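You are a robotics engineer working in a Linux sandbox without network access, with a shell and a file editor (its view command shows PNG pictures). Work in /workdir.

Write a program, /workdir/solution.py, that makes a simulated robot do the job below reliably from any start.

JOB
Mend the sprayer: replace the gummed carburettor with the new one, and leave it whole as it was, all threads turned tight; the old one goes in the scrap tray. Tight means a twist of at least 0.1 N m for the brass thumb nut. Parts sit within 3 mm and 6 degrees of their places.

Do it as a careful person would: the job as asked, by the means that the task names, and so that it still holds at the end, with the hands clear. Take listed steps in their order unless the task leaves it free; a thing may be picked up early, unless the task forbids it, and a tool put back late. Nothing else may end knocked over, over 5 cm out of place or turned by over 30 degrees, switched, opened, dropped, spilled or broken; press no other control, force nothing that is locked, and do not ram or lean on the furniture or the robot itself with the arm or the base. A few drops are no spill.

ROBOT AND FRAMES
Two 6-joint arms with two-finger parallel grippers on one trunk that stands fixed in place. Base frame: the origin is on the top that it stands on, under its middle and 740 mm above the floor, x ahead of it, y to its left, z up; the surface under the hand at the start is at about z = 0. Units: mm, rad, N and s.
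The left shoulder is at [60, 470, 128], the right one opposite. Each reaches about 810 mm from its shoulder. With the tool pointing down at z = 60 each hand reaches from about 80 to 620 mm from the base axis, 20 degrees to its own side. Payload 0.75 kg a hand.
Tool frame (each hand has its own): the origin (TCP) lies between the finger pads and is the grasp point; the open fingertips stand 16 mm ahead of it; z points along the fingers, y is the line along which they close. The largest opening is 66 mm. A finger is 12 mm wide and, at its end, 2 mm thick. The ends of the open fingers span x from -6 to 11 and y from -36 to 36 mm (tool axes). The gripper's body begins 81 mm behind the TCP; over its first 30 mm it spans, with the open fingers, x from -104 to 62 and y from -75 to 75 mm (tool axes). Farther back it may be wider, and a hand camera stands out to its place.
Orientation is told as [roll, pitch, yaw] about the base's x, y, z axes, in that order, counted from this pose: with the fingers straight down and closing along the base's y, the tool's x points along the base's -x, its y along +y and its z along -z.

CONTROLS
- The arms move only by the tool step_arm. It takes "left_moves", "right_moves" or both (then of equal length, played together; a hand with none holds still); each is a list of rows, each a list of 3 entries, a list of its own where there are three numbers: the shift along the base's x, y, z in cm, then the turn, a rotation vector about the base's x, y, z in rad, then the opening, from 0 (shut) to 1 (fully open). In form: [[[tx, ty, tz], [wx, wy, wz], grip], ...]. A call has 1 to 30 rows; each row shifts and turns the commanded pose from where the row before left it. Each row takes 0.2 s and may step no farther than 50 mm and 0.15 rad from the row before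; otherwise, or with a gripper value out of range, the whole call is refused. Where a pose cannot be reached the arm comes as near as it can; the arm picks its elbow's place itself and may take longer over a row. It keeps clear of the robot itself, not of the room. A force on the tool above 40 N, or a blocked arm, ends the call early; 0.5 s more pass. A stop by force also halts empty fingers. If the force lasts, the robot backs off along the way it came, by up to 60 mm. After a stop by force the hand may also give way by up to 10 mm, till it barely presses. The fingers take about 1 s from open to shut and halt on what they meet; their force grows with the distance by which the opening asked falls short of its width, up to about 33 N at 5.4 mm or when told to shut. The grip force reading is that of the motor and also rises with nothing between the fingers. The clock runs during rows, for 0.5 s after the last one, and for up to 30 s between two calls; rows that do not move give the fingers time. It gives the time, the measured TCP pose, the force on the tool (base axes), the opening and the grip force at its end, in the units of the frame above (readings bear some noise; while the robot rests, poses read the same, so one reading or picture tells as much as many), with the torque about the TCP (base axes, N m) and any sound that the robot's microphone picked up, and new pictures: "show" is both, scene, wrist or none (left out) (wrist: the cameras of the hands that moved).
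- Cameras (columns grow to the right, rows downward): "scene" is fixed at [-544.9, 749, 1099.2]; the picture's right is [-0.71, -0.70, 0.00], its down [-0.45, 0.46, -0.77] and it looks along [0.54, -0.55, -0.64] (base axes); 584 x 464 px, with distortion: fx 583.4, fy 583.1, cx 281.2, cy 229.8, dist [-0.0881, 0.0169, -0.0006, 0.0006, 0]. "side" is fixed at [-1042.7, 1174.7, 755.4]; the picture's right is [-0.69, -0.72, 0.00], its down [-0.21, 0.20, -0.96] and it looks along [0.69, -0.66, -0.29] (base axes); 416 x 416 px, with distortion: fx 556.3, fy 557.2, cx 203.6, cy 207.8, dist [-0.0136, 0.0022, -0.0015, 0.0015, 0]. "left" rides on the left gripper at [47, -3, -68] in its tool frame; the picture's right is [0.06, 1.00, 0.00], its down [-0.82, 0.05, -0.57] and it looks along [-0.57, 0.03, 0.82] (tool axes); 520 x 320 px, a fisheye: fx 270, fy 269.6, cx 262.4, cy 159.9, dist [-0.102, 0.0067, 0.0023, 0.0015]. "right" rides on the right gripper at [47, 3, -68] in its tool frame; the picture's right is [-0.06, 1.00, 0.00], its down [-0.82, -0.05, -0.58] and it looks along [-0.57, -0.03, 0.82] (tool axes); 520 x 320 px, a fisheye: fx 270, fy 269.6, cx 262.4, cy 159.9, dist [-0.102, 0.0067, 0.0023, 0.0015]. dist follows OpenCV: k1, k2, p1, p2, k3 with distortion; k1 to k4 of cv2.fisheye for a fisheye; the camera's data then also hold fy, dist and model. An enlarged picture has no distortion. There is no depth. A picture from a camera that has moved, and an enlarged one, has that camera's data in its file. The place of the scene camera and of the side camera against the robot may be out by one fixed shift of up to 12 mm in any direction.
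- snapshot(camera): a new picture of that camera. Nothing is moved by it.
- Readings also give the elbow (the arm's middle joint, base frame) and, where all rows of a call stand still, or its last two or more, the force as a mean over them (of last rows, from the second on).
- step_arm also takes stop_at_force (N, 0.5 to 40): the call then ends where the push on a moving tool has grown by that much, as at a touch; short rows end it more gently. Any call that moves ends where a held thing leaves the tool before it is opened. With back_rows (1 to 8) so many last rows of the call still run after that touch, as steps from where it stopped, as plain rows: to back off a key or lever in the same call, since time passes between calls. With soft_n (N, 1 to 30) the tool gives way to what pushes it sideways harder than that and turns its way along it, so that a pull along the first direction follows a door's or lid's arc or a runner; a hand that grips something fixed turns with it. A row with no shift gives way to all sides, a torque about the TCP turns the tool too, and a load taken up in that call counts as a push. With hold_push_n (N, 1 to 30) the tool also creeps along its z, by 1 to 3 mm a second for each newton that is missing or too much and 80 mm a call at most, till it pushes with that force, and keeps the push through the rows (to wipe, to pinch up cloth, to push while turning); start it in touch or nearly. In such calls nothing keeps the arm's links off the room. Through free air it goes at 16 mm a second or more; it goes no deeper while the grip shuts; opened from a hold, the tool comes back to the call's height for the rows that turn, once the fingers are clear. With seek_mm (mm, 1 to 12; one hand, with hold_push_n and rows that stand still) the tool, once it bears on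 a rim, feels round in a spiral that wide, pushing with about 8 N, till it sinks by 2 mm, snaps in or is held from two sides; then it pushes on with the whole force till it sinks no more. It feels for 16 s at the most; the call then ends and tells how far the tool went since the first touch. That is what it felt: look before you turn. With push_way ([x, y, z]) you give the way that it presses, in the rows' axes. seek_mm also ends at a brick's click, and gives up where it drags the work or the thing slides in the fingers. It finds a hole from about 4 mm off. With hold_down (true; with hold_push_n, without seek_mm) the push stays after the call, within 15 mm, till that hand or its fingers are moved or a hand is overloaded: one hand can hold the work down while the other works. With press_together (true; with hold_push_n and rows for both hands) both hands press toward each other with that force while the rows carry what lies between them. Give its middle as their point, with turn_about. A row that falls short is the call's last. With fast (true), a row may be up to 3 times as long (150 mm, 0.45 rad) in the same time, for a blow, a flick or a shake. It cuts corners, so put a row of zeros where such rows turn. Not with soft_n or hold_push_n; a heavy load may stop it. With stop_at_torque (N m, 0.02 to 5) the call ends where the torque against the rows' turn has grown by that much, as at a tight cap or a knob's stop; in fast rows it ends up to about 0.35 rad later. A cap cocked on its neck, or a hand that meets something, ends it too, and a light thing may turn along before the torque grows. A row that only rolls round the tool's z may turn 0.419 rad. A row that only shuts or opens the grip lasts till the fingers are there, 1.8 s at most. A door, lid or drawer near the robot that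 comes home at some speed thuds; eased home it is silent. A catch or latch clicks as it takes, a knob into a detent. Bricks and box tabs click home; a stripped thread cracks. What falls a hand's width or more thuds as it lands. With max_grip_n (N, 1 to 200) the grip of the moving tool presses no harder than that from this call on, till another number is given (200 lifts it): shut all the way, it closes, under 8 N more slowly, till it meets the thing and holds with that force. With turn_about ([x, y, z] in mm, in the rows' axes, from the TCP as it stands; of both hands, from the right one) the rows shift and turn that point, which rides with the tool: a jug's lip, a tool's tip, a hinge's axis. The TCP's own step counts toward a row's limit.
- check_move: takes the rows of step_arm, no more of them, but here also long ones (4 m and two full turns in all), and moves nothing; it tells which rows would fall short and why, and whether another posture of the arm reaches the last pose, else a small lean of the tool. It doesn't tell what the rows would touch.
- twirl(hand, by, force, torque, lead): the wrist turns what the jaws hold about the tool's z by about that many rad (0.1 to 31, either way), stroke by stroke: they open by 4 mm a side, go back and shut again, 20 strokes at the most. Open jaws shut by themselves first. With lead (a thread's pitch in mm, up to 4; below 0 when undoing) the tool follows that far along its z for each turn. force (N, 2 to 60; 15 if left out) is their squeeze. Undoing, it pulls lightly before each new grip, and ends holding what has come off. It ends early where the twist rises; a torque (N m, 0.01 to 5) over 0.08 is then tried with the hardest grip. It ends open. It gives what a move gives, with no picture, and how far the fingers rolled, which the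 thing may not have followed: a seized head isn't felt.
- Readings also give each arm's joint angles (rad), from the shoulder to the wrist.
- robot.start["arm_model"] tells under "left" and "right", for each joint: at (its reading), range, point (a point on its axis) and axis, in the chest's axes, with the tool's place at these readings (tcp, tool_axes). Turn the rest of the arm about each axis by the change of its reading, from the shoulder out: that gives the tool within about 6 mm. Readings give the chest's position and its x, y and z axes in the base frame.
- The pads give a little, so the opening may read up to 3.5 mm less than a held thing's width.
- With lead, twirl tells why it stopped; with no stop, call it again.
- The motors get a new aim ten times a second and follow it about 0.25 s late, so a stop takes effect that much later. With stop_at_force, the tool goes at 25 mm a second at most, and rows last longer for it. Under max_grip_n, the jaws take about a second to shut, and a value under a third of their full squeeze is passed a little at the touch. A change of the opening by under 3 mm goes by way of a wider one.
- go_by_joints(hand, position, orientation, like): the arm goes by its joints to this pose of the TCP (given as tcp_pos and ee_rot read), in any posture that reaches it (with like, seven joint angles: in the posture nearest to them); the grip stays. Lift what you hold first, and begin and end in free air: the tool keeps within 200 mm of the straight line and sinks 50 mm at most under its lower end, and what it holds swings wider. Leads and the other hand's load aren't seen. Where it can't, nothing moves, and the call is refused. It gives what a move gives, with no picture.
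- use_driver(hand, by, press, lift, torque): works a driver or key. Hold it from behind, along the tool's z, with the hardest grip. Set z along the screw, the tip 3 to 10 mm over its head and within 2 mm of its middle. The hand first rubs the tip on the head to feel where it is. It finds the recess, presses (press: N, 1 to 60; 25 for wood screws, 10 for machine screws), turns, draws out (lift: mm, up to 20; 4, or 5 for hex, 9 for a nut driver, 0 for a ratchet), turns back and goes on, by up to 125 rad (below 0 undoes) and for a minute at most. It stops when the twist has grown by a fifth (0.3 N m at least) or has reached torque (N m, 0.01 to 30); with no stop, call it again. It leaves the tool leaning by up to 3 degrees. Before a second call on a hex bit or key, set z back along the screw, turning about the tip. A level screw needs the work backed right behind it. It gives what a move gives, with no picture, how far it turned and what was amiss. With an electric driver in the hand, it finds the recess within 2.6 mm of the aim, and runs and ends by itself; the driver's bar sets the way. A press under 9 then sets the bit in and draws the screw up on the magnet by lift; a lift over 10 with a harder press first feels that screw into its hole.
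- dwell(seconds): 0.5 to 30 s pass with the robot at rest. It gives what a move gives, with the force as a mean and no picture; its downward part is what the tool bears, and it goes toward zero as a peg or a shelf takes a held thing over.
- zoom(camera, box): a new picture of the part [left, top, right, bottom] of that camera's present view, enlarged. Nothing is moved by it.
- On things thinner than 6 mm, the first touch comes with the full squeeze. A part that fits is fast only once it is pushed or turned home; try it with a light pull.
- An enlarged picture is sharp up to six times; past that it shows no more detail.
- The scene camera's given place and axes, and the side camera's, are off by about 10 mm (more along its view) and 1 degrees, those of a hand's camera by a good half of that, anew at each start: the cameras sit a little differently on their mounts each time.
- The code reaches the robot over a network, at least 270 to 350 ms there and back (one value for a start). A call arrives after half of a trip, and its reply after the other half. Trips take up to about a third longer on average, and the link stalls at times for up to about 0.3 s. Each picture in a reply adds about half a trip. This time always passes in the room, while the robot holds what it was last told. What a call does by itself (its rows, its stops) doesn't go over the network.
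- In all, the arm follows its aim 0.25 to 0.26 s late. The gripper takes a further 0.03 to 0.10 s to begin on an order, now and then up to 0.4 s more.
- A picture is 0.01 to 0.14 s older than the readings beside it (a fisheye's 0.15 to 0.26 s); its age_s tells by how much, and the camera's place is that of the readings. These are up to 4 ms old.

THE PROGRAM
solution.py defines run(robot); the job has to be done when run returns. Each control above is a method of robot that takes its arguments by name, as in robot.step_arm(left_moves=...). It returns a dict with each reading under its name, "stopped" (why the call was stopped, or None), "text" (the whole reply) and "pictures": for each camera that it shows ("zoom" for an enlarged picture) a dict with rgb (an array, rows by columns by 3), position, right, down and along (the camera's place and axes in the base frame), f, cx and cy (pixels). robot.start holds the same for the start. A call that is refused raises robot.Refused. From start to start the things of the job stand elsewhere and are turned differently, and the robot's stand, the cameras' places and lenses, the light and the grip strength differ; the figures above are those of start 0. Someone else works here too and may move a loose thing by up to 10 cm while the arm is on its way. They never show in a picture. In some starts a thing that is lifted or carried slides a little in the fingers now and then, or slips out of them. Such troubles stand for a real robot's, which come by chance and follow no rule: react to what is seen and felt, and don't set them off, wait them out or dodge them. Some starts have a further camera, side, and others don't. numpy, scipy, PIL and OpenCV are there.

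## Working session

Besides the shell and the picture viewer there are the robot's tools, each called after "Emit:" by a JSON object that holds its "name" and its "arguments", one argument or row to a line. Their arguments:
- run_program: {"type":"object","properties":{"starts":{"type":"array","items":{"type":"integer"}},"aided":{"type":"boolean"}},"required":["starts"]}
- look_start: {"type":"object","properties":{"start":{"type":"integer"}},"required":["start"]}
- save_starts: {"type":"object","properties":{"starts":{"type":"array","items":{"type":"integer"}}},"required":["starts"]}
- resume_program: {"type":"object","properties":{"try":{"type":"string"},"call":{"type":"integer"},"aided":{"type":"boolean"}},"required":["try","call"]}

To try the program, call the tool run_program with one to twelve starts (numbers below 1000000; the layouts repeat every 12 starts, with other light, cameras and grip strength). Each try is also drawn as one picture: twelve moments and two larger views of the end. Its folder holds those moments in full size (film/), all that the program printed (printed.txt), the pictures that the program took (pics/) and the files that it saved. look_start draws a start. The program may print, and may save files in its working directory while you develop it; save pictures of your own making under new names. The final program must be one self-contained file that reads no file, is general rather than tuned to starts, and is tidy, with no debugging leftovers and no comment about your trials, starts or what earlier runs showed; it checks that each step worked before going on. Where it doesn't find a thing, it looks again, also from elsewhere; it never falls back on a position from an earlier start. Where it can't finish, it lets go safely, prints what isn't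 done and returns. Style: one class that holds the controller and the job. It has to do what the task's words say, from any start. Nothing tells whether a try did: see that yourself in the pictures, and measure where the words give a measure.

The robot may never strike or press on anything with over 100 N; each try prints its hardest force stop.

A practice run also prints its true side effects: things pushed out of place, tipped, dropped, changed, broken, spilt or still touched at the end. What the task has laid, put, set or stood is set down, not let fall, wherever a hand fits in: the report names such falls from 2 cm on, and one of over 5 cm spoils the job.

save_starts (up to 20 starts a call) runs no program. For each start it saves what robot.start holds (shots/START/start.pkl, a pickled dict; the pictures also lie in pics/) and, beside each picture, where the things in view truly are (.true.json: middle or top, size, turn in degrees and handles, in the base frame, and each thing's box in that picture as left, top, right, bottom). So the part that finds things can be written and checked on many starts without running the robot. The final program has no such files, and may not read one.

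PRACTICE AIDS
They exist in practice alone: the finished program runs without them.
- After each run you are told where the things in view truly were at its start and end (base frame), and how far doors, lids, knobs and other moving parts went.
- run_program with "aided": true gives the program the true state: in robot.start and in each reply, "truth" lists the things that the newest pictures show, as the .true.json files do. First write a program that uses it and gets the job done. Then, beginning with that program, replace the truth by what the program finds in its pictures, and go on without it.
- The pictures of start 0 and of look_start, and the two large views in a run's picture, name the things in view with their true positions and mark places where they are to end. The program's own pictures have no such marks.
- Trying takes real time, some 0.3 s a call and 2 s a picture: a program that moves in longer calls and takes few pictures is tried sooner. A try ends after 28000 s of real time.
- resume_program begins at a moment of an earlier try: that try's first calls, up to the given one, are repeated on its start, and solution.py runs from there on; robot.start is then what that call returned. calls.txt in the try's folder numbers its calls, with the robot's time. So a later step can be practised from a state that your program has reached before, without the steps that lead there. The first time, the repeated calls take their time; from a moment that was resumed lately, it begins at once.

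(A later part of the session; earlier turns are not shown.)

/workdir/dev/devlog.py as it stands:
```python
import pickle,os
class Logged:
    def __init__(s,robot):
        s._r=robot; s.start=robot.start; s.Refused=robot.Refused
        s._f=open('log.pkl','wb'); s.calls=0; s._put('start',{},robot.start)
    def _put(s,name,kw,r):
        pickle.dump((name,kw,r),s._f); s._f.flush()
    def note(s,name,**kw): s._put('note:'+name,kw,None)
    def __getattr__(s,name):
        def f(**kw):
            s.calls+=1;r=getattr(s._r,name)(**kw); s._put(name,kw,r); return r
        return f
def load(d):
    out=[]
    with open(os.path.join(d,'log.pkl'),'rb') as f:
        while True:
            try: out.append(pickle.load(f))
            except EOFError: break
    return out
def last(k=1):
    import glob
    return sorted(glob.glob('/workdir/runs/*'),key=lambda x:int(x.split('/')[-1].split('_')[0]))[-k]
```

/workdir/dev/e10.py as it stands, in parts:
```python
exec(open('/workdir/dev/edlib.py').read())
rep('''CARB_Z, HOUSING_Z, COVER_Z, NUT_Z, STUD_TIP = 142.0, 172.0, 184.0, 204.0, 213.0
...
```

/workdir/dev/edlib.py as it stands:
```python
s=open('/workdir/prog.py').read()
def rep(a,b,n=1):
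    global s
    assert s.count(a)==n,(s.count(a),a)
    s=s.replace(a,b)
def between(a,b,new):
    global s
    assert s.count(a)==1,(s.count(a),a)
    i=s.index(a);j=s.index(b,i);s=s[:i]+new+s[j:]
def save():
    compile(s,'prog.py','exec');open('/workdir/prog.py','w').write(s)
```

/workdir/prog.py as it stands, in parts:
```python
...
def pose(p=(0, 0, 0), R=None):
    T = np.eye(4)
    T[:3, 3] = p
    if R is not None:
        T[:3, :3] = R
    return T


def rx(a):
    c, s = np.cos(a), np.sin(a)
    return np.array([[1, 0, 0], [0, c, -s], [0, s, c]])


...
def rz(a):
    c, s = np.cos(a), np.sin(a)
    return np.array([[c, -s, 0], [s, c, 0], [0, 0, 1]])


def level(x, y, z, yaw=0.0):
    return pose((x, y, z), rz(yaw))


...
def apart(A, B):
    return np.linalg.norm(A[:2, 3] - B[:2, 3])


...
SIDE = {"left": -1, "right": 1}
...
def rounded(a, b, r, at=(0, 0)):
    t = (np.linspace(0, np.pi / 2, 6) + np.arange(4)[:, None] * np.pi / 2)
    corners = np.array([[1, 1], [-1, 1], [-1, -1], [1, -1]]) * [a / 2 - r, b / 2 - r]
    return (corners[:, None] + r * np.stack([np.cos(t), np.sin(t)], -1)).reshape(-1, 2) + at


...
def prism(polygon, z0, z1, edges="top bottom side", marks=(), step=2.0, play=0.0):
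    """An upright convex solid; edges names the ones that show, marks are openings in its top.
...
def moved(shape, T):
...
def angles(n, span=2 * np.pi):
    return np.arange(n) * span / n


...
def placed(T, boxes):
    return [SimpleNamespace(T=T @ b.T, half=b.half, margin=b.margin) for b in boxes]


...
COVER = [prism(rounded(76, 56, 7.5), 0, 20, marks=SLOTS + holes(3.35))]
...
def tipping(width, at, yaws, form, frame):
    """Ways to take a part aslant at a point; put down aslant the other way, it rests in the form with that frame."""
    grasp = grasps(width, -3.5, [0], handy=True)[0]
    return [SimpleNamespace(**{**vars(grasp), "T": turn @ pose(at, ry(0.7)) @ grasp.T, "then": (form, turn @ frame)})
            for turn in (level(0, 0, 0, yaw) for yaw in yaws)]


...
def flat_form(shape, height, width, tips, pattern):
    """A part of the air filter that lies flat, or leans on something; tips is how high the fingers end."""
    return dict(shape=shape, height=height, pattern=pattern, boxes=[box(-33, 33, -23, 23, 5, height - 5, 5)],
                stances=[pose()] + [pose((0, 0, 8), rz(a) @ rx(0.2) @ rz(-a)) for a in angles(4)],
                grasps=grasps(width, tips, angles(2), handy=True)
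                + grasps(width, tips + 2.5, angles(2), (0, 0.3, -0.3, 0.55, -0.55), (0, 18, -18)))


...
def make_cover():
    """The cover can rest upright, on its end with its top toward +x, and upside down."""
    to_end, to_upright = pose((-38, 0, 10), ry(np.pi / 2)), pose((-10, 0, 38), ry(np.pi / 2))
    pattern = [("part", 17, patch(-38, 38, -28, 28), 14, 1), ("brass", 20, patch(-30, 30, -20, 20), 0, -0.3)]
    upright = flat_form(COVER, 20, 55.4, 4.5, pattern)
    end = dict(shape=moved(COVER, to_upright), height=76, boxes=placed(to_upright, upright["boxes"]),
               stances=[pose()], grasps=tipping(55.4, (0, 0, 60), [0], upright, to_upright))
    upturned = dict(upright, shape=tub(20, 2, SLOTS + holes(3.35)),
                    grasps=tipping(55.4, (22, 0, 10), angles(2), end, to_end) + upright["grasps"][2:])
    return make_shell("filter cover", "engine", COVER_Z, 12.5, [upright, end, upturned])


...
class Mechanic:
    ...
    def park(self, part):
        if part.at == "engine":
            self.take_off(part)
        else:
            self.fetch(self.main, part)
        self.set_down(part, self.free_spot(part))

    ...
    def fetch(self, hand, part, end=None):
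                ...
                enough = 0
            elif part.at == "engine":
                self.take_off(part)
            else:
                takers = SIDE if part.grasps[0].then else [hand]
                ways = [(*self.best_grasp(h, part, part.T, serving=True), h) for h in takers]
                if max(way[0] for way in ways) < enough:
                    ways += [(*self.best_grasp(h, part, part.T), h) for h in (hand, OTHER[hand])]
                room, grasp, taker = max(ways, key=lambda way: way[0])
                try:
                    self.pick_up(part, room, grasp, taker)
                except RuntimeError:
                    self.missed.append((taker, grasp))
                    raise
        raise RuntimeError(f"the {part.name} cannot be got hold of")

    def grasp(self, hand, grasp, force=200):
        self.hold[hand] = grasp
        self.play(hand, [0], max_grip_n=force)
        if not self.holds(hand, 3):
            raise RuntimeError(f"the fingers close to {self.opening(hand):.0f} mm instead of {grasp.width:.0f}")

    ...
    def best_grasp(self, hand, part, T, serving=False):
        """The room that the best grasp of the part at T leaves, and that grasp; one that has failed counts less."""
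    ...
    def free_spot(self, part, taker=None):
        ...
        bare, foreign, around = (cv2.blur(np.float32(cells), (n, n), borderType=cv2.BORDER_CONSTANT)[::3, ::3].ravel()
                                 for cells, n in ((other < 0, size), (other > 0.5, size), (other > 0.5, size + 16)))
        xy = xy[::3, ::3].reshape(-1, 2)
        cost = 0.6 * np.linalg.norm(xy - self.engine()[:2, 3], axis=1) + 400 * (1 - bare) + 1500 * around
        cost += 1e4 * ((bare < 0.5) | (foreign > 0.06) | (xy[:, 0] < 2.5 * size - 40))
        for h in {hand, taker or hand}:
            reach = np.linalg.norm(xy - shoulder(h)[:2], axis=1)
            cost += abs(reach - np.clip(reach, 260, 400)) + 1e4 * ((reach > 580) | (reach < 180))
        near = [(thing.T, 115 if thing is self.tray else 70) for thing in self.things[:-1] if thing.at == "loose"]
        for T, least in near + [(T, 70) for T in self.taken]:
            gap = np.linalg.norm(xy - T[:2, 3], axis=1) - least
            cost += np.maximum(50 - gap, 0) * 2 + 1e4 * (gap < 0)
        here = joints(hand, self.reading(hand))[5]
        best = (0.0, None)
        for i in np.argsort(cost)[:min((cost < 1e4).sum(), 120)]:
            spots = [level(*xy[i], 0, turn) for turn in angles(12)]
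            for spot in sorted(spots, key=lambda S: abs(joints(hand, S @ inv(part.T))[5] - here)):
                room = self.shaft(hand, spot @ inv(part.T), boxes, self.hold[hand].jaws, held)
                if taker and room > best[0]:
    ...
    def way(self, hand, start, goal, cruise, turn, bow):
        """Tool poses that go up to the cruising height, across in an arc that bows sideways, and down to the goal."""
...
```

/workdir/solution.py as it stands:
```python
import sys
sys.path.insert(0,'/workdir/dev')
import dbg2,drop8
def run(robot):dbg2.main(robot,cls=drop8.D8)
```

```bash
cd /workdir; sed -n 1370,1730p prog.py
```

```text
            self.play(hand, steps(lift, turn, pace))

    def right_up(self, hand, T, height):
        """Takes out, on the way down to that height over T, any lean that the tool needs higher up."""
        if np.linalg.norm(between(self.tool(hand), T)[1]) > 0.06:
            self.play(hand, steps(*self.gap(hand, raised(T, height)), pace=3), stop_at_force=12)

    def aim(self, hand, T, within, height=3):
        """Brings the tool to T from above, so that the joints' friction is the same as on the way down that follows."""
        for k in range(8):
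            d, w = self.gap(hand, T)
            near = np.linalg.norm(d[:2]) < within + 0.05 * k and abs(d[2]) < height
            if k and near and np.linalg.norm(w) < 0.015 * (1 + within):
                return
            gain = 1.0 if k < 2 else 0.8
            self.play(hand, steps(gain * d + 10 * UP, gain * w, 12) + steps(-10 * UP, pace=2.5))

    def line_up(self, hand, T, within):
        """Brings the tool just over T, where its load meets a stud, in two stages so that it does not dip that far."""
        self.go(hand, raised(T, 20))
        self.aim(hand, raised(T, 8), within, 4)

    # ------------------------------------------------------------ where the hands are

    def reading(self, hand):
        e = self.now[hand + "_ee_rot"]
        return pose(self.now[hand + "_tcp_pos"], rz(e[2]) @ ry(e[1]) @ rx(e[0]) @ DOWN)

    def opening(self, hand):
        return self.now[hand + "_opening"]

    def errors(self, hand, belief=None):
        belief = self.belief if belief is None else belief
        return belief[:15] if hand == "left" else belief[15:30]

    def tool(self, hand):
        q = joints(hand, self.reading(hand))
        return forward(hand, q + joint_error(q, self.errors(hand)))

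    def as_read(self, hand, T):
        true = q = joints(hand, T)
        for _ in range(3):
            q = true - joint_error(q, self.errors(hand))
        return forward(hand, q)

    def eye(self, hand, belief=None):
        return twist(self.errors(hand, belief)[9:]) @ self.mount[hand]

    def camera(self, view, belief=None):
        q = view.joints + joint_error(view.joints, self.errors(view.hand, belief))
        return forward(view.hand, q) @ self.eye(view.hand, belief)

    def engine(self, z=0.0, belief=None):
        x, y, yaw = (self.belief if belief is None else belief)[30:]
        return level(x, y, z, yaw)

    # ------------------------------------------------------------ seeing

    def find_mount(self, hand, picture):
        """Finds where the hand's camera sits from how it sees the fingers; tells how well they match."""
        view = make_view(picture)
        given = inv(self.reading(hand)) @ view.pose
        shape = finger_shape(self.opening(hand))
        P, D = shape[0].lines[::2, :3], shape[0].lines[::2, 3:]
        _, n = edge_pixels(view, inv(given), P, D)
        s = np.arange(-15, 15.1, 1.5)
        shifts = np.stack(np.meshgrid(s, s, s), -1).reshape(-1, 3)
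        grey = cv2.GaussianBlur(view.tone[..., 2], (0, 0), 1.3)
        uv = project(view, carry(inv(given), P - shifts[:, None]))
        score = np.tanh(abs(sample(grey, uv + 2.5 * n) - sample(grey, uv - 2.5 * n)) * 1.5).mean(1)
        fits = []
        for _ in range(4):
            shift = shifts[score.argmax()]
            score[np.linalg.norm(shifts - shift, axis=1) < 3] = 0
            T = inv(pose(shift) @ given)
            fits.append(fit(view, T, shape, T, sigmas(5, 5, 5, 0.02, 0.02, 0.02)))
        best = max(fits, key=lambda f: f.score)
        self.mount[hand] = inv(best.T)
        return best.score

    def paint(self, camera, view):
        """Gives the view its colours; the bench has the commonest tint between the two arms' feet."""
        uv, seen = lookup(view, ground((120, 0), 400, 8)[:, 32:68], 0)
        tints = sample(view.tone, uv)[seen]
        counts = np.histogram2d(tints[:, 0], tints[:, 1], 120, [[-1.2, 1.2]] * 2)[0]
        self.tints[camera] = self.tints.get(camera, 0) + cv2.GaussianBlur(counts, (0, 0), 1.5)
        view.colours = colours(view, np.array(divmod(self.tints[camera].argmax(), 120)) * 0.02 - 1.19)
        return view

    def look(self, hand, load=True):
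        """A new picture of that hand's camera, blind where the fingers and their load are."""
        view = make_view(self.robot.snapshot(camera=hand)["pictures"][hand])
        view.hand, view.joints = hand, joints(hand, self.reading(hand))
        view.pose = self.camera(view)
        view.blind = finger_mask(view, self.eye(hand), self.opening(hand))
        rows, columns = np.indices(view.blind.shape)
        view.blind |= np.hypot(columns - view.c[0], rows - view.c[1]) > 0.93 * view.f[0]
        part = self.load(hand)
        if part and load:
            view.blind |= covered(view, placed(self.tool(hand) @ part.T, part.boxes))
        return self.paint(hand, view)

    def unmasked(self, views, but=None, floor=0.0):
        """The views by the newest belief, blind where they show a known thing other than that one."""
        views = [SimpleNamespace(**{**vars(view), "pose": self.camera(view)}) for view in views]
        for view in views:
            view.blind = view.blind | covered(view, self.obstacles(but, floor))
        return views

    def vacant(self, thing, T):
        """Whether T is neither the place of the thing's twin nor one where it was looked for in vain."""
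        twins = [place for other, place in self.others(thing) if other.kind == thing.kind]
        return all(apart(T, place) > 16 for place in self.mistaken + twins if abs(place[2, 3] - T[2, 3]) < 10)

    def sightings(self, thing, views, near, radius, least, floor=0.0):
        """Poses, best first, at which the colours of a loose thing score that much at least."""
        cell = 8 if thing is self.leaflet else 4 if thing is self.tray else 2.5
        views = self.unmasked(views, thing, floor)
        pattern = thing.pattern[:1] if floor > HOVER else thing.pattern
        for T, score in search(views, pattern, near[:2, 3], radius, cell, thing.turns, floor):
            if score > least and self.vacant(thing, T):
                flipped = thing.kind == "shell" and abs(wrap(yaw_of(T) - yaw_of(near))) > np.pi / 2
                yield T @ level(0, 0, 0, np.pi * flipped)

    def find(self, thing, views, near, radius, least=0.3):
        T = next(self.sightings(thing, views, near, radius, least), None)
        thing.at, thing.T = ("lost", near) if T is None else ("loose", T)
        return T is not None

    def stays(self, tray, view):
        """Whether as much of the tray as the view shows is where it was; if not, it counts as lost."""
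        views, xy = self.unmasked([view], tray), tray.T[:2, 3]
        there = search(views, tray.pattern, xy, 13, 4, yaw_of(tray.T) + np.array([-0.13, 0, 0.13]))[0][1]
        if there < max(0.8 * search(views, tray.pattern, xy, 130, 4, tray.turns)[0][1], 0.08):
            tray.at = "lost"
        return tray.at == "loose"

    def locate(self, view, shape, where, play):
        """Finds shape near where(belief), learns the arm's errors from it and returns its pose, or None.

        Along and about the axes in which the thing has play, it tells nothing about the arm.
        """
        def expected(belief):
            return inv(self.camera(view, belief)) @ where(belief)

        T0 = expected(self.belief)
        J = np.array([untwist(inv(T0) @ expected(self.belief + e)) for e in np.eye(33) * 1e-5]).T / 1e-5
        spread = J @ self.spread @ J.T + sigmas(0.4, 0.4, 0.6, 0.006, 0.006, 0.006)
        prior = spread + sigmas(*play)
        depth = np.linalg.norm(T0[:3, 3])
        reach = np.clip(2.5 * np.sqrt(prior[0, 0] + prior[1, 1]) * view.f[0] / depth, 8, 40)
        turn, near = np.sqrt(prior[5, 5]), np.sqrt(prior[2, 2]) / depth
        turns = np.linspace(-2, 2, 2 * min(int(turn / 0.04), 4) + 1) * turn if turn > 0.04 else [0]
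        scales = 1 + np.array([-1, 0, 1]) * near if near > 0.03 else [1]
        starts = [T0] + slide(view, T0, shape, int(reach), turns, scales)[:3]
        best = best_fit(view, starts, shape, T0, prior)
        if best.score < 0.55:
            return None
        spread = spread + sigmas(*25 * play)
        weight = np.linalg.inv(spread + np.linalg.inv(best.information + np.eye(6) * 1e-6))
        self.belief = self.belief + self.spread @ J.T @ np.linalg.solve(spread, untwist(inv(T0) @ best.T))
        self.spread = self.spread - self.spread @ J.T @ weight @ J @ self.spread
        return self.camera(view) @ best.T

    def measure(self, part, view):
        """Finds the exact place of a loose part; one that has fallen may lie aslant."""
        aslant = (part.fallen or part.T[2, 3] > HOVER) and part.kind != "nut"
        T = self.locate(view, part.shape, lambda _: part.T, ASLANT if aslant else LEVEL)
        if T is not None:
            part.T = T if aslant else self.lying(part, T)
        return T is not None

    def size_up(self, part, view):
        """Notes which way up a part rests, from the form whose outline fits best; tells whether it fits well."""
        small = part.kind == "nut"
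        reach, play = (14, (4, 4, 1.5, 0.015, 0.015, 0.2)) if small else (24, ASLANT)
        fits = [(settle(view, part.T @ stance, form["shape"], reach, play), form)
                for form in part.forms for stance in form["stances"]]
        found, form = max(fits, key=lambda f: worth(f[0]))
        T = view.pose @ found.T
        if found.score < 0.7 or not self.vacant(part, T):
            return False
        vars(part).update(UPTURNED if form is UPRIGHT and shows_bore(view, found.T) else form)
        part.T = self.lying(part, T) if small else T
        return True

    def recognise(self, part, view, near):
        """Whether a loose part shows near that place, by its colours and then by its outline."""
        floor = near[2, 3]
        unsure = part.kind == "nut" or (part.fallen and part.kind == "shell")
        guesses = [near] if floor + part.height > 60 else []
        sightings = self.sightings(part, [view], near, 45 if floor > HOVER else 130, 0.2, floor)
        for T in guesses + [self.lying(part, T) for T in sightings]:
            part.T = T
            if (not unsure or self.size_up(part, view)) and self.measure(part, view):
                part.at = "loose"
                return True
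        part.at, part.T = "lost", near
        return False

    def inspect(self, hand, view=None):
        """Checks that the engine's top holds the parts that it should, and notes again where it is."""
        top = self.top()
        seen = self.stack()[-1:] + [nut for nut in self.nuts if nut.at == "engine"]
        shape = [solid for part in seen for solid in moved(part.shape, part.seat)] or FLANGE
        if seen and seen[0] is self.foam:
            shape = moved(HOUSING, self.housing.seat)
        studs = [prism(hole, top, STUD_TIP - 1.2, "top side", step=1.2) for hole in holes(2.5)]
        shape = moved(shape + studs, level(0, 0, -top))
        self.spread[30:, 30:] += sigmas(0.3, 0.3, 0.003)
        return self.locate(view or self.look(hand), shape, lambda belief: self.engine(top, belief), FIXED) is not None

    def sits(self, part, within=2):
        """Whether the part is seen that close over its seat."""
        view = self.look(self.main)
        seat = inv(view.pose) @ self.engine() @ part.seat
        spread = sigmas(0.7, 0.7, within, 0.01, 0.01, 0.01)
        best = best_fit(view, [seat @ level(0, 0, z) for z in np.arange(0, within, 3)], part.shape, seat, spread)
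        return best.score > 0.5 and abs((inv(seat) @ best.T)[2, 3]) < within

    def confirms(self, check):
        """Whether check() holds, seen from here or else with the wrist rolled aside."""
        if check():
            return True
        hand = self.main
        turn = np.copysign(1.0, -SIDE[hand] * joints(hand, self.reading(hand))[5])
        self.play(hand, self.roll(hand, turn))
        seen = check()
        self.play(hand, self.roll(hand, -turn))
        return seen

    def look_around(self, hand, place):
        """Six pictures in a circle, from over a place."""
        views = []
        out = place[:2, 3] - shoulder(hand)[:2]
        turns = np.linspace(-2.6, 2.6, 6) * (1 if joints(hand, self.reading(hand))[5] * SIDE[hand] > 0 else -1)
        self.travel(hand, downward(*place[:3, 3], np.arctan2(out[1], out[0]) + turns[0]))
        views.append(self.look(hand))
        for turn in np.diff(turns):
            self.play(hand, self.roll(hand, -turn))
            views.append(self.look(hand))
        return views

    def lookout(self, hand, T, short=0.0):
        """A pose high over T, or as near to that as the hand gets at this height, clear of the robot's post."""
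        out = np.array([max(T[0, 3], 90), T[1, 3]]) - shoulder(hand)[:2]
        xy = shoulder(hand)[:2] + unit(out) * np.clip(np.linalg.norm(out) - short, 310, 435)
        return downward(*xy, 315, np.arctan2(out[1], out[0]))

    def find_engine(self, hand, guess):
        self.travel(hand, self.lookout(hand, guess, 50))
        view = self.look(hand)
        for T, score in search([view], ENGINE_TOP, guess[:2, 3], 130, 2.5, angles(24, np.pi)):
            if self.main is None:
                self.belief[30:] = *T[:2, 3], yaw_of(T)
                self.spread[30:, 30:] = sigmas(25, 25, 0.15)
            if score > 0.35 and self.inspect(hand, view):
                self.glimpses[hand] = view
                return True
        return False

    def guesses(self):
        """Places where the engine may stand: by the fixed cameras, then by the hands' own."""
        middle = np.array([200.0, 0.0])
        views = [self.paint(camera, make_view(picture))
                 for camera, picture in self.robot.start["pictures"].items() if camera not in SIDE]
        found = [search([view], ENGINE_FAR, middle, 400, 6, angles(24))[0] for view in views]
        yield from (T for T, _ in sorted(found, key=lambda f: -f[1]))
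        for hand in SIDE:
            for view in self.look_around(hand, self.lookout(hand, level(*middle, 0))):
                T, score = search([view], ENGINE_TOP, middle, 300, 2.5, angles(24, np.pi))[0]
                if score > 0.35:
                    yield T

    def survey(self):
        """Finds the engine with both hands' cameras, then looks round the bench from above it."""
        if self.main is None:
            for hand in SIDE:
                self.find_mount(hand, self.robot.start["pictures"][hand])
            for guess in self.guesses():
                if self.find_engine("left" if guess[1, 3] < 0 else "right", guess):
                    break
            else:
                raise RuntimeError("the engine is not found")
            self.main = "left" if self.engine()[1, 3] > 0 else "right"
        if not self.find_engine(self.main, self.engine()):
            raise RuntimeError("the engine is not seen again")
        views = self.look_around(self.main, self.lookout(self.main, self.engine()))
        for view in views:
            self.inspect(self.main, view)
        for view in views:
            view.pose = self.camera(view)
        self.belief[32] = yaw_of(search(views, COWL, self.engine()[:2, 3], 6, 3, self.belief[32] + angles(2))[0][0])
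        views += self.glimpses.values()
        for thing in (self.leaflet, self.tray, self.new):
            self.find(thing, views, self.engine(), 450)
        self.overview = self.unmasked(views)
        for hand in SIDE:
            self.find_edge(hand)
        for thing in (self.tray, self.new):
            if thing.at == "lost":
                self.seek(thing)

    def find_edge(self, hand):
        """Notes how far the bench goes on beyond that arm's foot."""
        ys = np.arange(FOOT, 665, 6)
        xy = np.stack(np.meshgrid(np.arange(170, 330, 8.0), -SIDE[hand] * ys), -1)
        bare = plan(self.overview, "other", xy, 0).mean(1) < -0.3
        self.edge[hand] = ys[max(np.cumprod(bare).sum() - 7, 0)]

    def on_engine(self, part):
        """Looks whether a part that was lost near the engine has come down on it: on its seat, or loose on top."""
        if apart(part.T, self.engine()) > 110 or any(other.seat[2, 3] >= part.seat[2, 3] for other in self.stack()):
            return False
        hand, last = self.main, part.T
        self.grip[hand] = 1.0
        self.travel(hand, self.wound(self.engine(270), 0))
        part.at = "engine"
        if self.inspect(hand) and self.sits(part, THREAD + 2 if part.kind == "nut" else 2):
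            return True
        part.at = "lost"
        if not self.confirms(lambda: self.on_top(part, self.look(hand))):
            part.at, part.T = "lost", last
        return part.at != "lost"

    def on_top(self, part, view):
        if part.kind == "nut":
            return self.recognise(part, view, self.engine(self.top()))
        heights = np.arange(STUD_TIP - part.hollow, part.seat[2, 3], -6)
        best = max((settle(view, self.engine(z) @ pose(R=rx(tilt)), part.shape, 40, 2 * ASLANT)
                    for z in heights for tilt in np.linspace(-0.4, 0.4, 5)), key=worth)
        part.at, part.T = "loose", view.pose @ best.T
        return best.score > 0.7

    def part_with_foam(self):
        """A fall can throw the foam out of the housing, so from then on each is handled on its own, foam first."""
        self.foam.at, self.foam.T, self.foam.fallen = "lost", self.housing.T, True
        self.housing.forms, self.spilt = [EMPTY_HOUSING], True

    def seek(self, thing):
        """Looks for a lost thing: on the engine, round its last place, then all over the bench."""
        vars(thing).update(*thing.forms[:1])
        if thing is not self.tray and self.on_engine(thing):
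            return
        if thing is self.housing and thing.fallen and self.foam.at == "housing":
            return self.part_with_foam()
        nearer = min(SIDE, key=lambda h: np.linalg.norm(thing.T[:2, 3] - shoulder(h)[:2]))
        rounds = []
        for hand, place, radius in ((nearer, thing.T, 200), (self.main, self.engine(), 450),
                                    (OTHER[self.main], self.engine(), 450)):
            rounds.append(self.look_around(hand, self.lookout(hand, place)))
            if self.find(thing, rounds[-1], thing.T, radius):
                return
        if thing.kind != "nut" or not any(self.find(thing, views, thing.T, 450, 0.25) for views in rounds):
            self.mistaken.clear()
            raise RuntimeError(f"the {thing.name} is not found")


def run(robot):
    Mechanic(robot).work()
```

```bash
cd /workdir; cp prog.py dev/prog_v11a.py; cat > dev/e11.py <<'EOF'
exec(open('/workdir/dev/edlib.py').read())
rep('''    end = dict(shape=moved(COVER, to_upright), height=76, boxes=placed(to_upright, upright["boxes"]),
               stances=[pose()], grasps=tipping(55.4, (0, 0, 60), [0], upright, to_upright))
''','''    end = dict(shape=moved([prism(rounded(76, 56, 7.5), 0, 20)], to_upright), height=76, stances=[pose()],
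               boxes=placed(to_upright, upright["boxes"]), grasps=tipping(55.4, (0, 0, 60), [0], upright, to_upright))
''')
rep('''                stances=[pose()] + [pose((0, 0, 8), rz(a) @ rx(0.2) @ rz(-a)) for a in angles(4)],
''','''                stances=[level(0, 0, 0, turn) for turn in (0, 0.07, -0.07)]
                + [pose((0, 0, 8), rz(a) @ rx(0.2) @ rz(-a)) for a in angles(4)],
''')
rep('''                room, grasp, taker = max(ways, key=lambda way: way[0])
                try:
''','''                room, grasp, taker = max(ways, key=lambda way: way[0])
                if room < 0 and self.make_room(part, room):
                    continue
                try:
''')
rep('''    def grasp(self, hand, grasp, force=200):
''','''    def make_room(self, part, room):
        """Parks a neighbour that crowds the part and is easier to get at; tells whether there was one."""
        for other in self.parts:
            if other is not part and other.at == "loose" and apart(other.T, part.T) < 90:
                if max(self.best_grasp(hand, other, other.T)[0] for hand in SIDE) > max(room + 6, -8):
                    self.park(other)
                    return True
        return False

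    def grasp(self, hand, grasp, force=200):
''')
rep('''        near = [(thing.T, 115 if thing is self.tray else 70) for thing in self.things[:-1] if thing.at == "loose"]
''','''        near = [(thing.T, 115 if thing is self.tray else 70)
                for thing in self.things[:-1] if thing.at in ("loose", "lost")]
''')
save()
EOF
python dev/e11.py; python -c "import prog"; awk 'length>120' prog.py; cat dev/drop8.py; cat dev/dbg2.py; cat sm.sh
```

```text
# lets cover and housing go on their way to the bench, and lets the program do the rest
import dbg2,zlib
from dbg2 import *
class D8(Dbg):
    armed=None
    def truth(s,keys):
        out={}
        for c in ('scene','left','right'):
            for e in s.robot.snapshot(camera=c)['truth']:
                for key in keys:
                    if key in e['name']:out[key]=(e['centre'],e['yaw'],e['tilt'])
        return out
    def set_down(s,p,spot):
        if p.name in('filter cover','filter housing') and not getattr(p,'dropped',0):s.armed=p
        return Dbg.set_down(s,p,spot)
    def play(s,h,moves,**o):
        if s.armed and len(moves)>6 and s.armed.at==h and sys._getframe(1).f_code.co_name=='follow':
            p=s.armed;s.armed=None;p.dropped=1
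            rng=np.random.default_rng(zlib.crc32(str(s.robot.start['left_tcp_pos']).encode()+p.name.encode()))
            k=int(len(moves)*(rng.uniform(.5,.8) if p is s.cover else rng.uniform(.3,.6)))
            try:Dbg.play(s,h,moves[:k]+[66]+moves[k:],**o)
            finally:
                s.robot.dwell(seconds=2)
                t='DROP %d/%d %s'%(k,len(moves),s.truth(['cover'] if p is s.cover else ['housing','foam']));print(t);log(t)
            return False
        return Dbg.play(s,h,moves,**o)
    def size_up(s,p,v):
        Log.fits=[];r=Dbg.size_up(s,p,v);draw('size_up');log('      form',p.name,r,[i for i,f in enumerate(p.forms) if f['shape'] is p.shape],xyy(p.T),'tilt %.0f'%np.degrees(np.arccos(min(p.T[2,2],1))));return r
    def jobs(s):return Dbg.jobs(s)[:10]
import pickle,os,sys,time,numpy as np,cv2
sys.path.insert(0,'/workdir');sys.path.insert(0,'/workdir/dev')
import prog
from prog import *
from devlog import Logged
np.set_printoptions(precision=1,suppress=True,linewidth=220)
def ang(T):return np.degrees(Rotation.from_matrix(T[:3,:3]@DOWN).as_euler('xyz'))
def xyy(T):return np.r_[T[:3,3],np.degrees(yaw_of(T))]
class Log:
    f=None;n=0;dir='fits';fits=[];dump=None;job=''
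def log(*a):
    print(*a,file=Log.f or sys.stdout,flush=True)
_fit=prog.fit
def fit_(view,T,shape,prior,spread,*a):
    r=_fit(view,T,shape,prior,spread,*a);r.spread=spread;Log.fits.append((view,shape,prior,r));return r
prog.fit=fit_
_search=prog.search
def search_(views,pattern,centre,radius,cell,turns,floor=0.):
    t=time.time();r=_search(views,pattern,centre,radius,cell,turns,floor);T,s=r[0];log('    search',len(views),pattern[0][0],'%.2f'%s,xyy(T),'%.1fs'%(time.time()-t),'next %.2f'%r[1][1]);return r
prog.search=search_
def draw(tag):
    if not Log.fits:return
    view,shape,prior,b=max(Log.fits,key=lambda f:f[3].score-.004*f[3].doubt);Log.fits=[]
    x=untwist(inv(prior)@b.T)
    log('    fit',Log.n,tag,'%.2f'%b.score,'doubt %.1f'%b.doubt,x[:3],np.degrees(x[3:]))
    if Log.dir:
        im=cv2.resize(view.rgb,None,fx=2,fy=2,interpolation=cv2.INTER_CUBIC)
        P,_=outline(view,b.T,shape)
        for p in (project(view,carry(b.T,P))+.5)*2-.5:cv2.circle(im,(int(round(p[0])),int(round(p[1]))),1,(0,255,0),-1)
        os.makedirs(Log.dir,exist_ok=True);cv2.imwrite('%s/%03d_%s.jpg'%(Log.dir,Log.n,tag.replace(' ','_')),im[...,::-1])
    if Log.dump:
        pickle.dump(dict(n=Log.n,tag=tag,job=Log.job,rgb=view.rgb,f=view.f,c=view.c,dist=view.dist,blind=np.packbits(view.blind),T=b.T,prior=prior,spread=b.spread,shape=shape,score=b.score,doubt=b.doubt),Log.dump);Log.dump.flush()
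    Log.n+=1
class Dbg(Mechanic):
    first=0;last=99
    def play(s,h,moves,**o):
        f=sys._getframe(1).f_code.co_name
        if f in('go','rise'):f=sys._getframe(2).f_code.co_name+'.'+f
        try:return Mechanic.play(s,h,moves,**o)
        finally:
            r=s.now;T=s.tool(h)
            log('%3d t=%.0f %s %s n=%d'%(s.robot.calls,r['t'],h[0],f,len(moves)),T[:3,3],ang(T),'F',np.array(r[h+'_force']),'Mz',r[h+'_ft_torque'][2],'o',r[h+'_opening'],'g',r[h+'_grip_force'],(r['stopped'] or '')[11:75],*[l for l in r['text'].split('\n') if not l.startswith(('left','right','chest','t:','stopped'))])
    def jobs(s):return Mechanic.jobs(s)[s.first:s.last]
    def persist(s,what,*a):
        names=[j[0] for j in Mechanic.jobs(s)]
        if what in names and hasattr(s.robot,'_r'):
            pickle.dump({k:v for k,v in vars(s).items() if k not in('robot','first','last') and (k!='overview' or names.index(what)==1) and k!='glimpses'},open('ck%d.pkl'%names.index(what),'wb'))
        Log.job=what;log('==',what,'calls',s.robot.calls,'t=%.0f'%s.now['t'],'real %.0f'%(time.time()-s.t0))
        return Mechanic.persist(s,what,*a)
    def recover(s):
        log('RECOVER',[(p.name,p.at) for p in s.things]);Mechanic.recover(s)
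        if 'truth' in s.robot.start:
            t=s.robot.snapshot(camera='scene')['truth'];t=t['things'] if isinstance(t,dict) else t
            log('  TRUTH','; '.join('%s %s tilt %s'%(e['name'].split()[-1],e.get('centre',e.get('top')),e.get('tilt')) for e in t))
for name in('locate','check_hold','sits','find_mount'):
    def wrapm(name):
        def f(s,*a,**k):
            Log.fits=[];tag=name if name!='locate' else sys._getframe(1).f_code.co_name
            try:return getattr(Mechanic,name)(s,*a,**k)
            finally:
                draw(tag)
                if name=='check_hold':log('      held',a[0].T[:3,3],ang(a[0].T))
        return f
    setattr(Dbg,name,wrapm(name))
def main(robot,ck=None,first=0,last=99,cls=Dbg,calls=0):
    Log.f=open('trace.txt','w');Log.n=0;Log.dump=open('fits.pkl','wb')
    m=cls(Logged(robot));m.first,m.last=first,last;m.robot.calls=calls
    if ck:
        m.overview=pickle.load(open(os.path.dirname(ck)+'/ck1.pkl','rb'))['overview']
        vars(m).update(pickle.load(open(ck,'rb')))
        if 't' in robot.start:m.now=robot.start
    m.t0=time.time()
    m.work();log('END real %.0f'%(time.time()-m.t0))
    return m
#!/bin/bash
# sm.sh rundir : short summary
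grep -n "^==\|RECOVER\|check_hold\|held\|inspect\|measure\|sits" $1/trace.txt | awk '{$1=$1};1' | sed 's/^\([0-9]*\): /\1:/' | awk '/held/{printf " | %s",substr($0,index($0,"held"));next}{printf "\n%s",substr($0,1,110)}' | head -${2:-120}; echo
```

Emit:
{"name": "run_program", "arguments": {
  "starts": [388,395,396,397,398,399],
  "aided": true
}}

```text
start 388: the program ran to its end; ended at 1025 s after 633 calls; force stops 2, the hardest at 54 N; side effects: none; picture: runs/047_start388/film.png
truly, at the start (base frame, mm): new carburettor middle [208.0, -155.0, 16.0], turned -162.0 degrees; cream filter housing middle [145.0, -40.0, 178.0], turned -90.0 degrees; black filter cover middle [145.0, -40.0, 194.0], turned -90.0 degrees; brass thumb nut middle [145.0, -18.0, 211.0], turned -90.0 degrees; brass thumb nut middle [145.0, -62.0, 211.0], turned -90.0 degrees; gummed carburettor middle [140.0, -40.0, 157.0], turned -90.0 degrees; scrap tray top [39.0, -201.0, 4.0], turned -112.0 degrees; scrap tray middle [39.0, -201.0, 12.0], turned -112.0 degrees
truly, at the end (base frame, mm): new carburettor middle [208.0, -155.0, 16.0], turned -162.0 degrees; cream filter housing middle [145.0, -40.0, 178.0], turned -90.0 degrees; yellow filter foam middle [145.0, -40.0, 187.0], turned -90.0 degrees; black filter cover middle [388.0, -312.0, 28.0], turned -146.0 degrees; brass thumb nut middle [306.0, -234.0, 8.0], turned -39.0 degrees; brass thumb nut middle [186.0, -281.0, 8.0], turned -73.0 degrees; gummed carburettor middle [140.0, -40.0, 157.0], turned -90.0 degrees; scrap tray top [39.0, -201.0, 4.0], turned -112.0 degrees; carburettor leaflet middle [402.0, 81.0, 133.0], turned -85.0 degrees
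DROP 13/22 {'cover': ([388.0, -312.0, 28.0], -146.0, 90)}
Trying to take off the filter cover: the filter cover has left the fingers
Trying to take off the filter cover: there is no room for a hand at the filter cover
Trying to take off the filter cover: there is no room for a hand at the filter cover
Trying to take off the filter cover: the filter cover is not found
Trying to take off the filter cover: there is no room for a hand at the filter cover
Trying to take off the filter cover: there is no room for a hand at the filter cover
Trying to take off the filter cover: stopped in row 25 (right hand): the force on the tool passed its limit at 44 N (the readings are from after the stop); the commanded pose is now the measured one
Trying to take off the filter cover: stopped in row 2 (right hand): the force on the tool passed its limit at 54 N (the readings are from after the stop); the commanded pose is now the measured one
Not done: take off the filter cover; take off the filter housing; put the gummed carburettor in the scrap tray; fit the new carburettor; refit the filter housing; refit the filter foam; refit the filter cover

start 395: the program ran to its end; ended at 2447 s after 1491 calls; force stops 0; side effects: none; picture: runs/047_start395/film.png
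truly, at the start (base frame, mm): new carburettor middle [222.0, -207.0, 15.0], turned -18.0 degrees; cream filter housing middle [145.0, -40.0, 178.0], turned -90.0 degrees; black filter cover middle [145.0, -40.0, 194.0], turned -90.0 degrees; brass thumb nut middle [145.0, -18.0, 211.0], turned -90.0 degrees; brass thumb nut middle [145.0, -62.0, 211.0], turned -90.0 degrees; gummed carburettor middle [140.0, -40.0, 157.0], turned -90.0 degrees; scrap tray top [19.0, -224.0, 4.0], turned -179.0 degrees
truly, at the end (base frame, mm): 
DROP 16/23 {'cover': ([404.0, -295.0, 10.0], -169.0, 0)}
Trying to take off the filter cover: the filter cover has left the fingers
DROP 5/19 {'housing': ([135.0, -237.0, 6.0], -166.0, 180), 'foam': ([159.0, -343.0, 11.0], 75.0, 180)}
Trying to take off the filter housing: the filter housing has left the fingers
Trying to take off the filter housing: the filter housing is not found
Trying to take off the filter housing: the filter housing is not found
Trying to take off the filter housing: the filter housing is not found
Trying to take off the filter housing: the filter housing is not found
Trying to take off the filter housing: the filter housing is not found
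Trying to take off the filter housing: the filter housing is not found
Trying to take off the filter housing: the filter housing is not found
Not done: take off the filter housing; put the gummed carburettor in the scrap tray; fit the new carburettor; refit the filter housing; refit the filter foam; refit the filter cover

start 396: the program ran to its end; ended at 909 s after 454 calls; force stops 0; side effects: none; picture: runs/047_start396/film.png
truly, at the start (base frame, mm): new carburettor middle [179.0, -92.0, 15.0], turned -15.0 degrees; cream filter housing middle [145.0, 60.0, 178.0], turned -90.0 degrees; black filter cover middle [145.0, 60.0, 194.0], turned -90.0 degrees; brass thumb nut middle [145.0, 82.0, 211.0], turned -90.0 degrees; brass thumb nut middle [145.0, 38.0, 211.0], turned -90.0 degrees; gummed carburettor middle [141.0, 60.0, 157.0], turned -90.0 degrees; scrap tray top [37.0, -207.0, 4.0], turned 125.0 degrees
truly, at the end (base frame, mm): new carburettor middle [140.0, 61.0, 157.0], turned -91.0 degrees; cream filter housing middle [145.0, 60.0, 178.0], turned -90.0 degrees; yellow filter foam middle [146.0, 62.0, 187.0], turned -91.0 degrees; black filter cover middle [145.0, 60.0, 194.0], turned -90.0 degrees; brass thumb nut middle [41.0, 195.0, 8.0], turned 76.0 degrees; brass thumb nut middle [203.0, 255.0, 8.0], turned 19.0 degrees; gummed carburettor middle [26.0, -201.0, 19.0], turned -59.0 degrees; scrap tray top [37.0, -207.0, 4.0], turned 124.0 degrees; carburettor leaflet middle [435.0, 63.0, 133.0], turned -80.0 degrees
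DROP 10/21 {'cover': ([244.0, 232.0, 10.0], -90.0, 0)}
Trying to take off the filter cover: the filter cover has left the fingers
DROP 9/17 {'housing': ([106.0, 234.0, 6.0], -113.0, 0), 'foam': ([106.0, 234.0, 15.0], -113.0, 0)}
Trying to take off the filter housing: the filter housing has left the fingers
The sprayer is mended.

start 397: the program ran to its end; ended at 865 s after 444 calls; force stops 0; side effects: none; picture: runs/047_start397/film.png
truly, at the start (base frame, mm): new carburettor middle [126.0, -248.0, 15.0], turned -90.0 degrees; cream filter housing middle [145.0, 60.0, 178.0], turned -90.0 degrees; black filter cover middle [145.0, 60.0, 194.0], turned -90.0 degrees; brass thumb nut middle [145.0, 82.0, 211.0], turned -90.0 degrees; brass thumb nut middle [145.0, 38.0, 211.0], turned -90.0 degrees; gummed carburettor middle [141.0, 60.0, 157.0], turned -90.0 degrees; scrap tray top [181.0, -116.0, 4.0], turned 171.0 degrees; carburettor leaflet middle [408.0, -5.0, 133.0], turned -80.0 degrees; scrap tray middle [181.0, -116.0, 12.0], turned 171.0 degrees
truly, at the end (base frame, mm): new carburettor middle [141.0, 60.0, 157.0], turned -89.0 degrees; cream filter housing middle [145.0, 61.0, 178.0], turned -90.0 degrees; yellow filter foam middle [145.0, 61.0, 187.0], turned -90.0 degrees; black filter cover middle [145.0, 61.0, 194.0], turned -90.0 degrees; brass thumb nut middle [43.0, 194.0, 8.0], turned 76.0 degrees; brass thumb nut middle [207.0, 255.0, 8.0], turned 18.0 degrees; gummed carburettor middle [183.0, -117.0, 19.0], turned -158.0 degrees; scrap tray top [181.0, -116.0, 4.0], turned 171.0 degrees
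DROP 13/19 {'cover': ([275.0, 311.0, 10.0], -115.0, 0)}
Trying to take off the filter cover: the filter cover has left the fingers
DROP 9/17 {'housing': ([108.0, 229.0, 6.0], -114.0, 0), 'foam': ([108.0, 229.0, 15.0], -114.0, 0)}
Trying to take off the filter housing: the filter housing has left the fingers
Trying to refit the filter foam: the filter foam has left the fingers
The sprayer is mended.

start 398: the program ran to its end; ended at 918 s after 455 calls; force stops 0; side effects: none; picture: runs/047_start398/film.png
truly, at the start (base frame, mm): new carburettor middle [205.0, -102.0, 15.0], turned -6.0 degrees; cream filter housing middle [145.0, 60.0, 178.0], turned -90.0 degrees; black filter cover middle [145.0, 60.0, 194.0], turned -90.0 degrees; brass thumb nut middle [145.0, 82.0, 211.0], turned -90.0 degrees; brass thumb nut middle [145.0, 38.0, 211.0], turned -90.0 degrees; gummed carburettor middle [141.0, 60.0, 157.0], turned -90.0 degrees; scrap tray top [13.0, -211.0, 4.0], turned 110.0 degrees
truly, at the end (base frame, mm): new carburettor middle [140.0, 61.0, 157.0], turned -90.0 degrees; cream filter housing middle [144.0, 61.0, 178.0], turned -90.0 degrees; yellow filter foam middle [145.0, 62.0, 187.0], turned -90.0 degrees; black filter cover middle [144.0, 61.0, 194.0], turned -90.0 degrees; brass thumb nut middle [39.0, 194.0, 8.0], turned 76.0 degrees; brass thumb nut middle [203.0, 255.0, 8.0], turned 18.0 degrees; gummed carburettor middle [3.0, -206.0, 19.0], turned -103.0 degrees; scrap tray top [13.0, -211.0, 4.0], turned 110.0 degrees
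DROP 13/20 {'cover': ([304.0, 299.0, 10.0], -33.0, 0)}
Trying to take off the filter cover: the filter cover has left the fingers
DROP 6/17 {'housing': ([120.0, 174.0, 11.0], -108.0, 6), 'foam': ([120.0, 177.0, 19.0], -108.0, 6)}
Trying to take off the filter housing: the filter housing has left the fingers
The sprayer is mended.

start 399: the program ran to its end; ended at 1644 s after 966 calls; force stops 0; side effects: filter foam on the floor; picture: runs/047_start399/film.png
truly, at the start (base frame, mm): new carburettor middle [257.0, 176.0, 15.0], turned -119.0 degrees; cream filter housing middle [155.0, 40.0, 178.0], turned 90.0 degrees; black filter cover middle [155.0, 40.0, 194.0], turned 90.0 degrees; brass thumb nut middle [155.0, 18.0, 211.0], turned 90.0 degrees; brass thumb nut middle [155.0, 62.0, 211.0], turned 90.0 degrees; gummed carburettor middle [159.0, 40.0, 157.0], turned 90.0 degrees; scrap tray top [235.0, 390.0, 4.0], turned 90.0 degrees; scrap tray middle [235.0, 390.0, 12.0], turned 90.0 degrees
truly, at the end (base frame, mm): new carburettor middle [257.0, 176.0, 15.0], turned -119.0 degrees; cream filter housing middle [293.0, -60.0, 6.0], turned -38.0 degrees; yellow filter foam middle [1042.0, -198.0, -717.0], turned -8.0 degrees; black filter cover middle [20.0, 283.0, 10.0], turned 118.0 degrees; brass thumb nut middle [78.0, 220.0, 8.0], turned 165.0 degrees; brass thumb nut middle [168.0, 234.0, 8.0], turned -165.0 degrees; gummed carburettor middle [159.0, 40.0, 157.0], turned 90.0 degrees; scrap tray top [235.0, 390.0, 4.0], turned 90.0 degrees; scrap tray middle [235.0, 390.0, 12.0], turned 90.0 degrees
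DROP 14/19 {'cover': ([291.0, 8.0, 10.0], 149.0, 0)}
Trying to take off the filter cover: the filter cover has left the fingers
DROP 7/15 {'housing': ([293.0, -60.0, 6.0], -38.0, 180), 'foam': ([1042.0, -198.0, -717.0], -8.0, 90)}
Trying to take off the filter housing: the filter housing has left the fingers
Trying to take off the filter housing: the fingers close to 0 mm instead of 45
Trying to take off the filter housing: there is no free way for the hand
Trying to take off the filter housing: the filter foam is not found
Trying to take off the filter housing: the filter foam is not found
Trying to take off the filter housing: the filter foam is not found
Trying to take off the filter housing: the filter foam is not found
Trying to take off the filter housing: the filter foam is not found
Not done: take off the filter housing; put the gummed carburettor in the scrap tray; fit the new carburettor; refit the filter housing; refit the filter foam; refit the filter cover
```

```bash
cd /workdir; cp prog.py dev/prog_v11.py; cp dev/wrapper.py solution.py; cat solution.py
```

```text
import sys
sys.path.insert(0,'/workdir/dev')
import dbg2
def run(robot):dbg2.main(robot)
```

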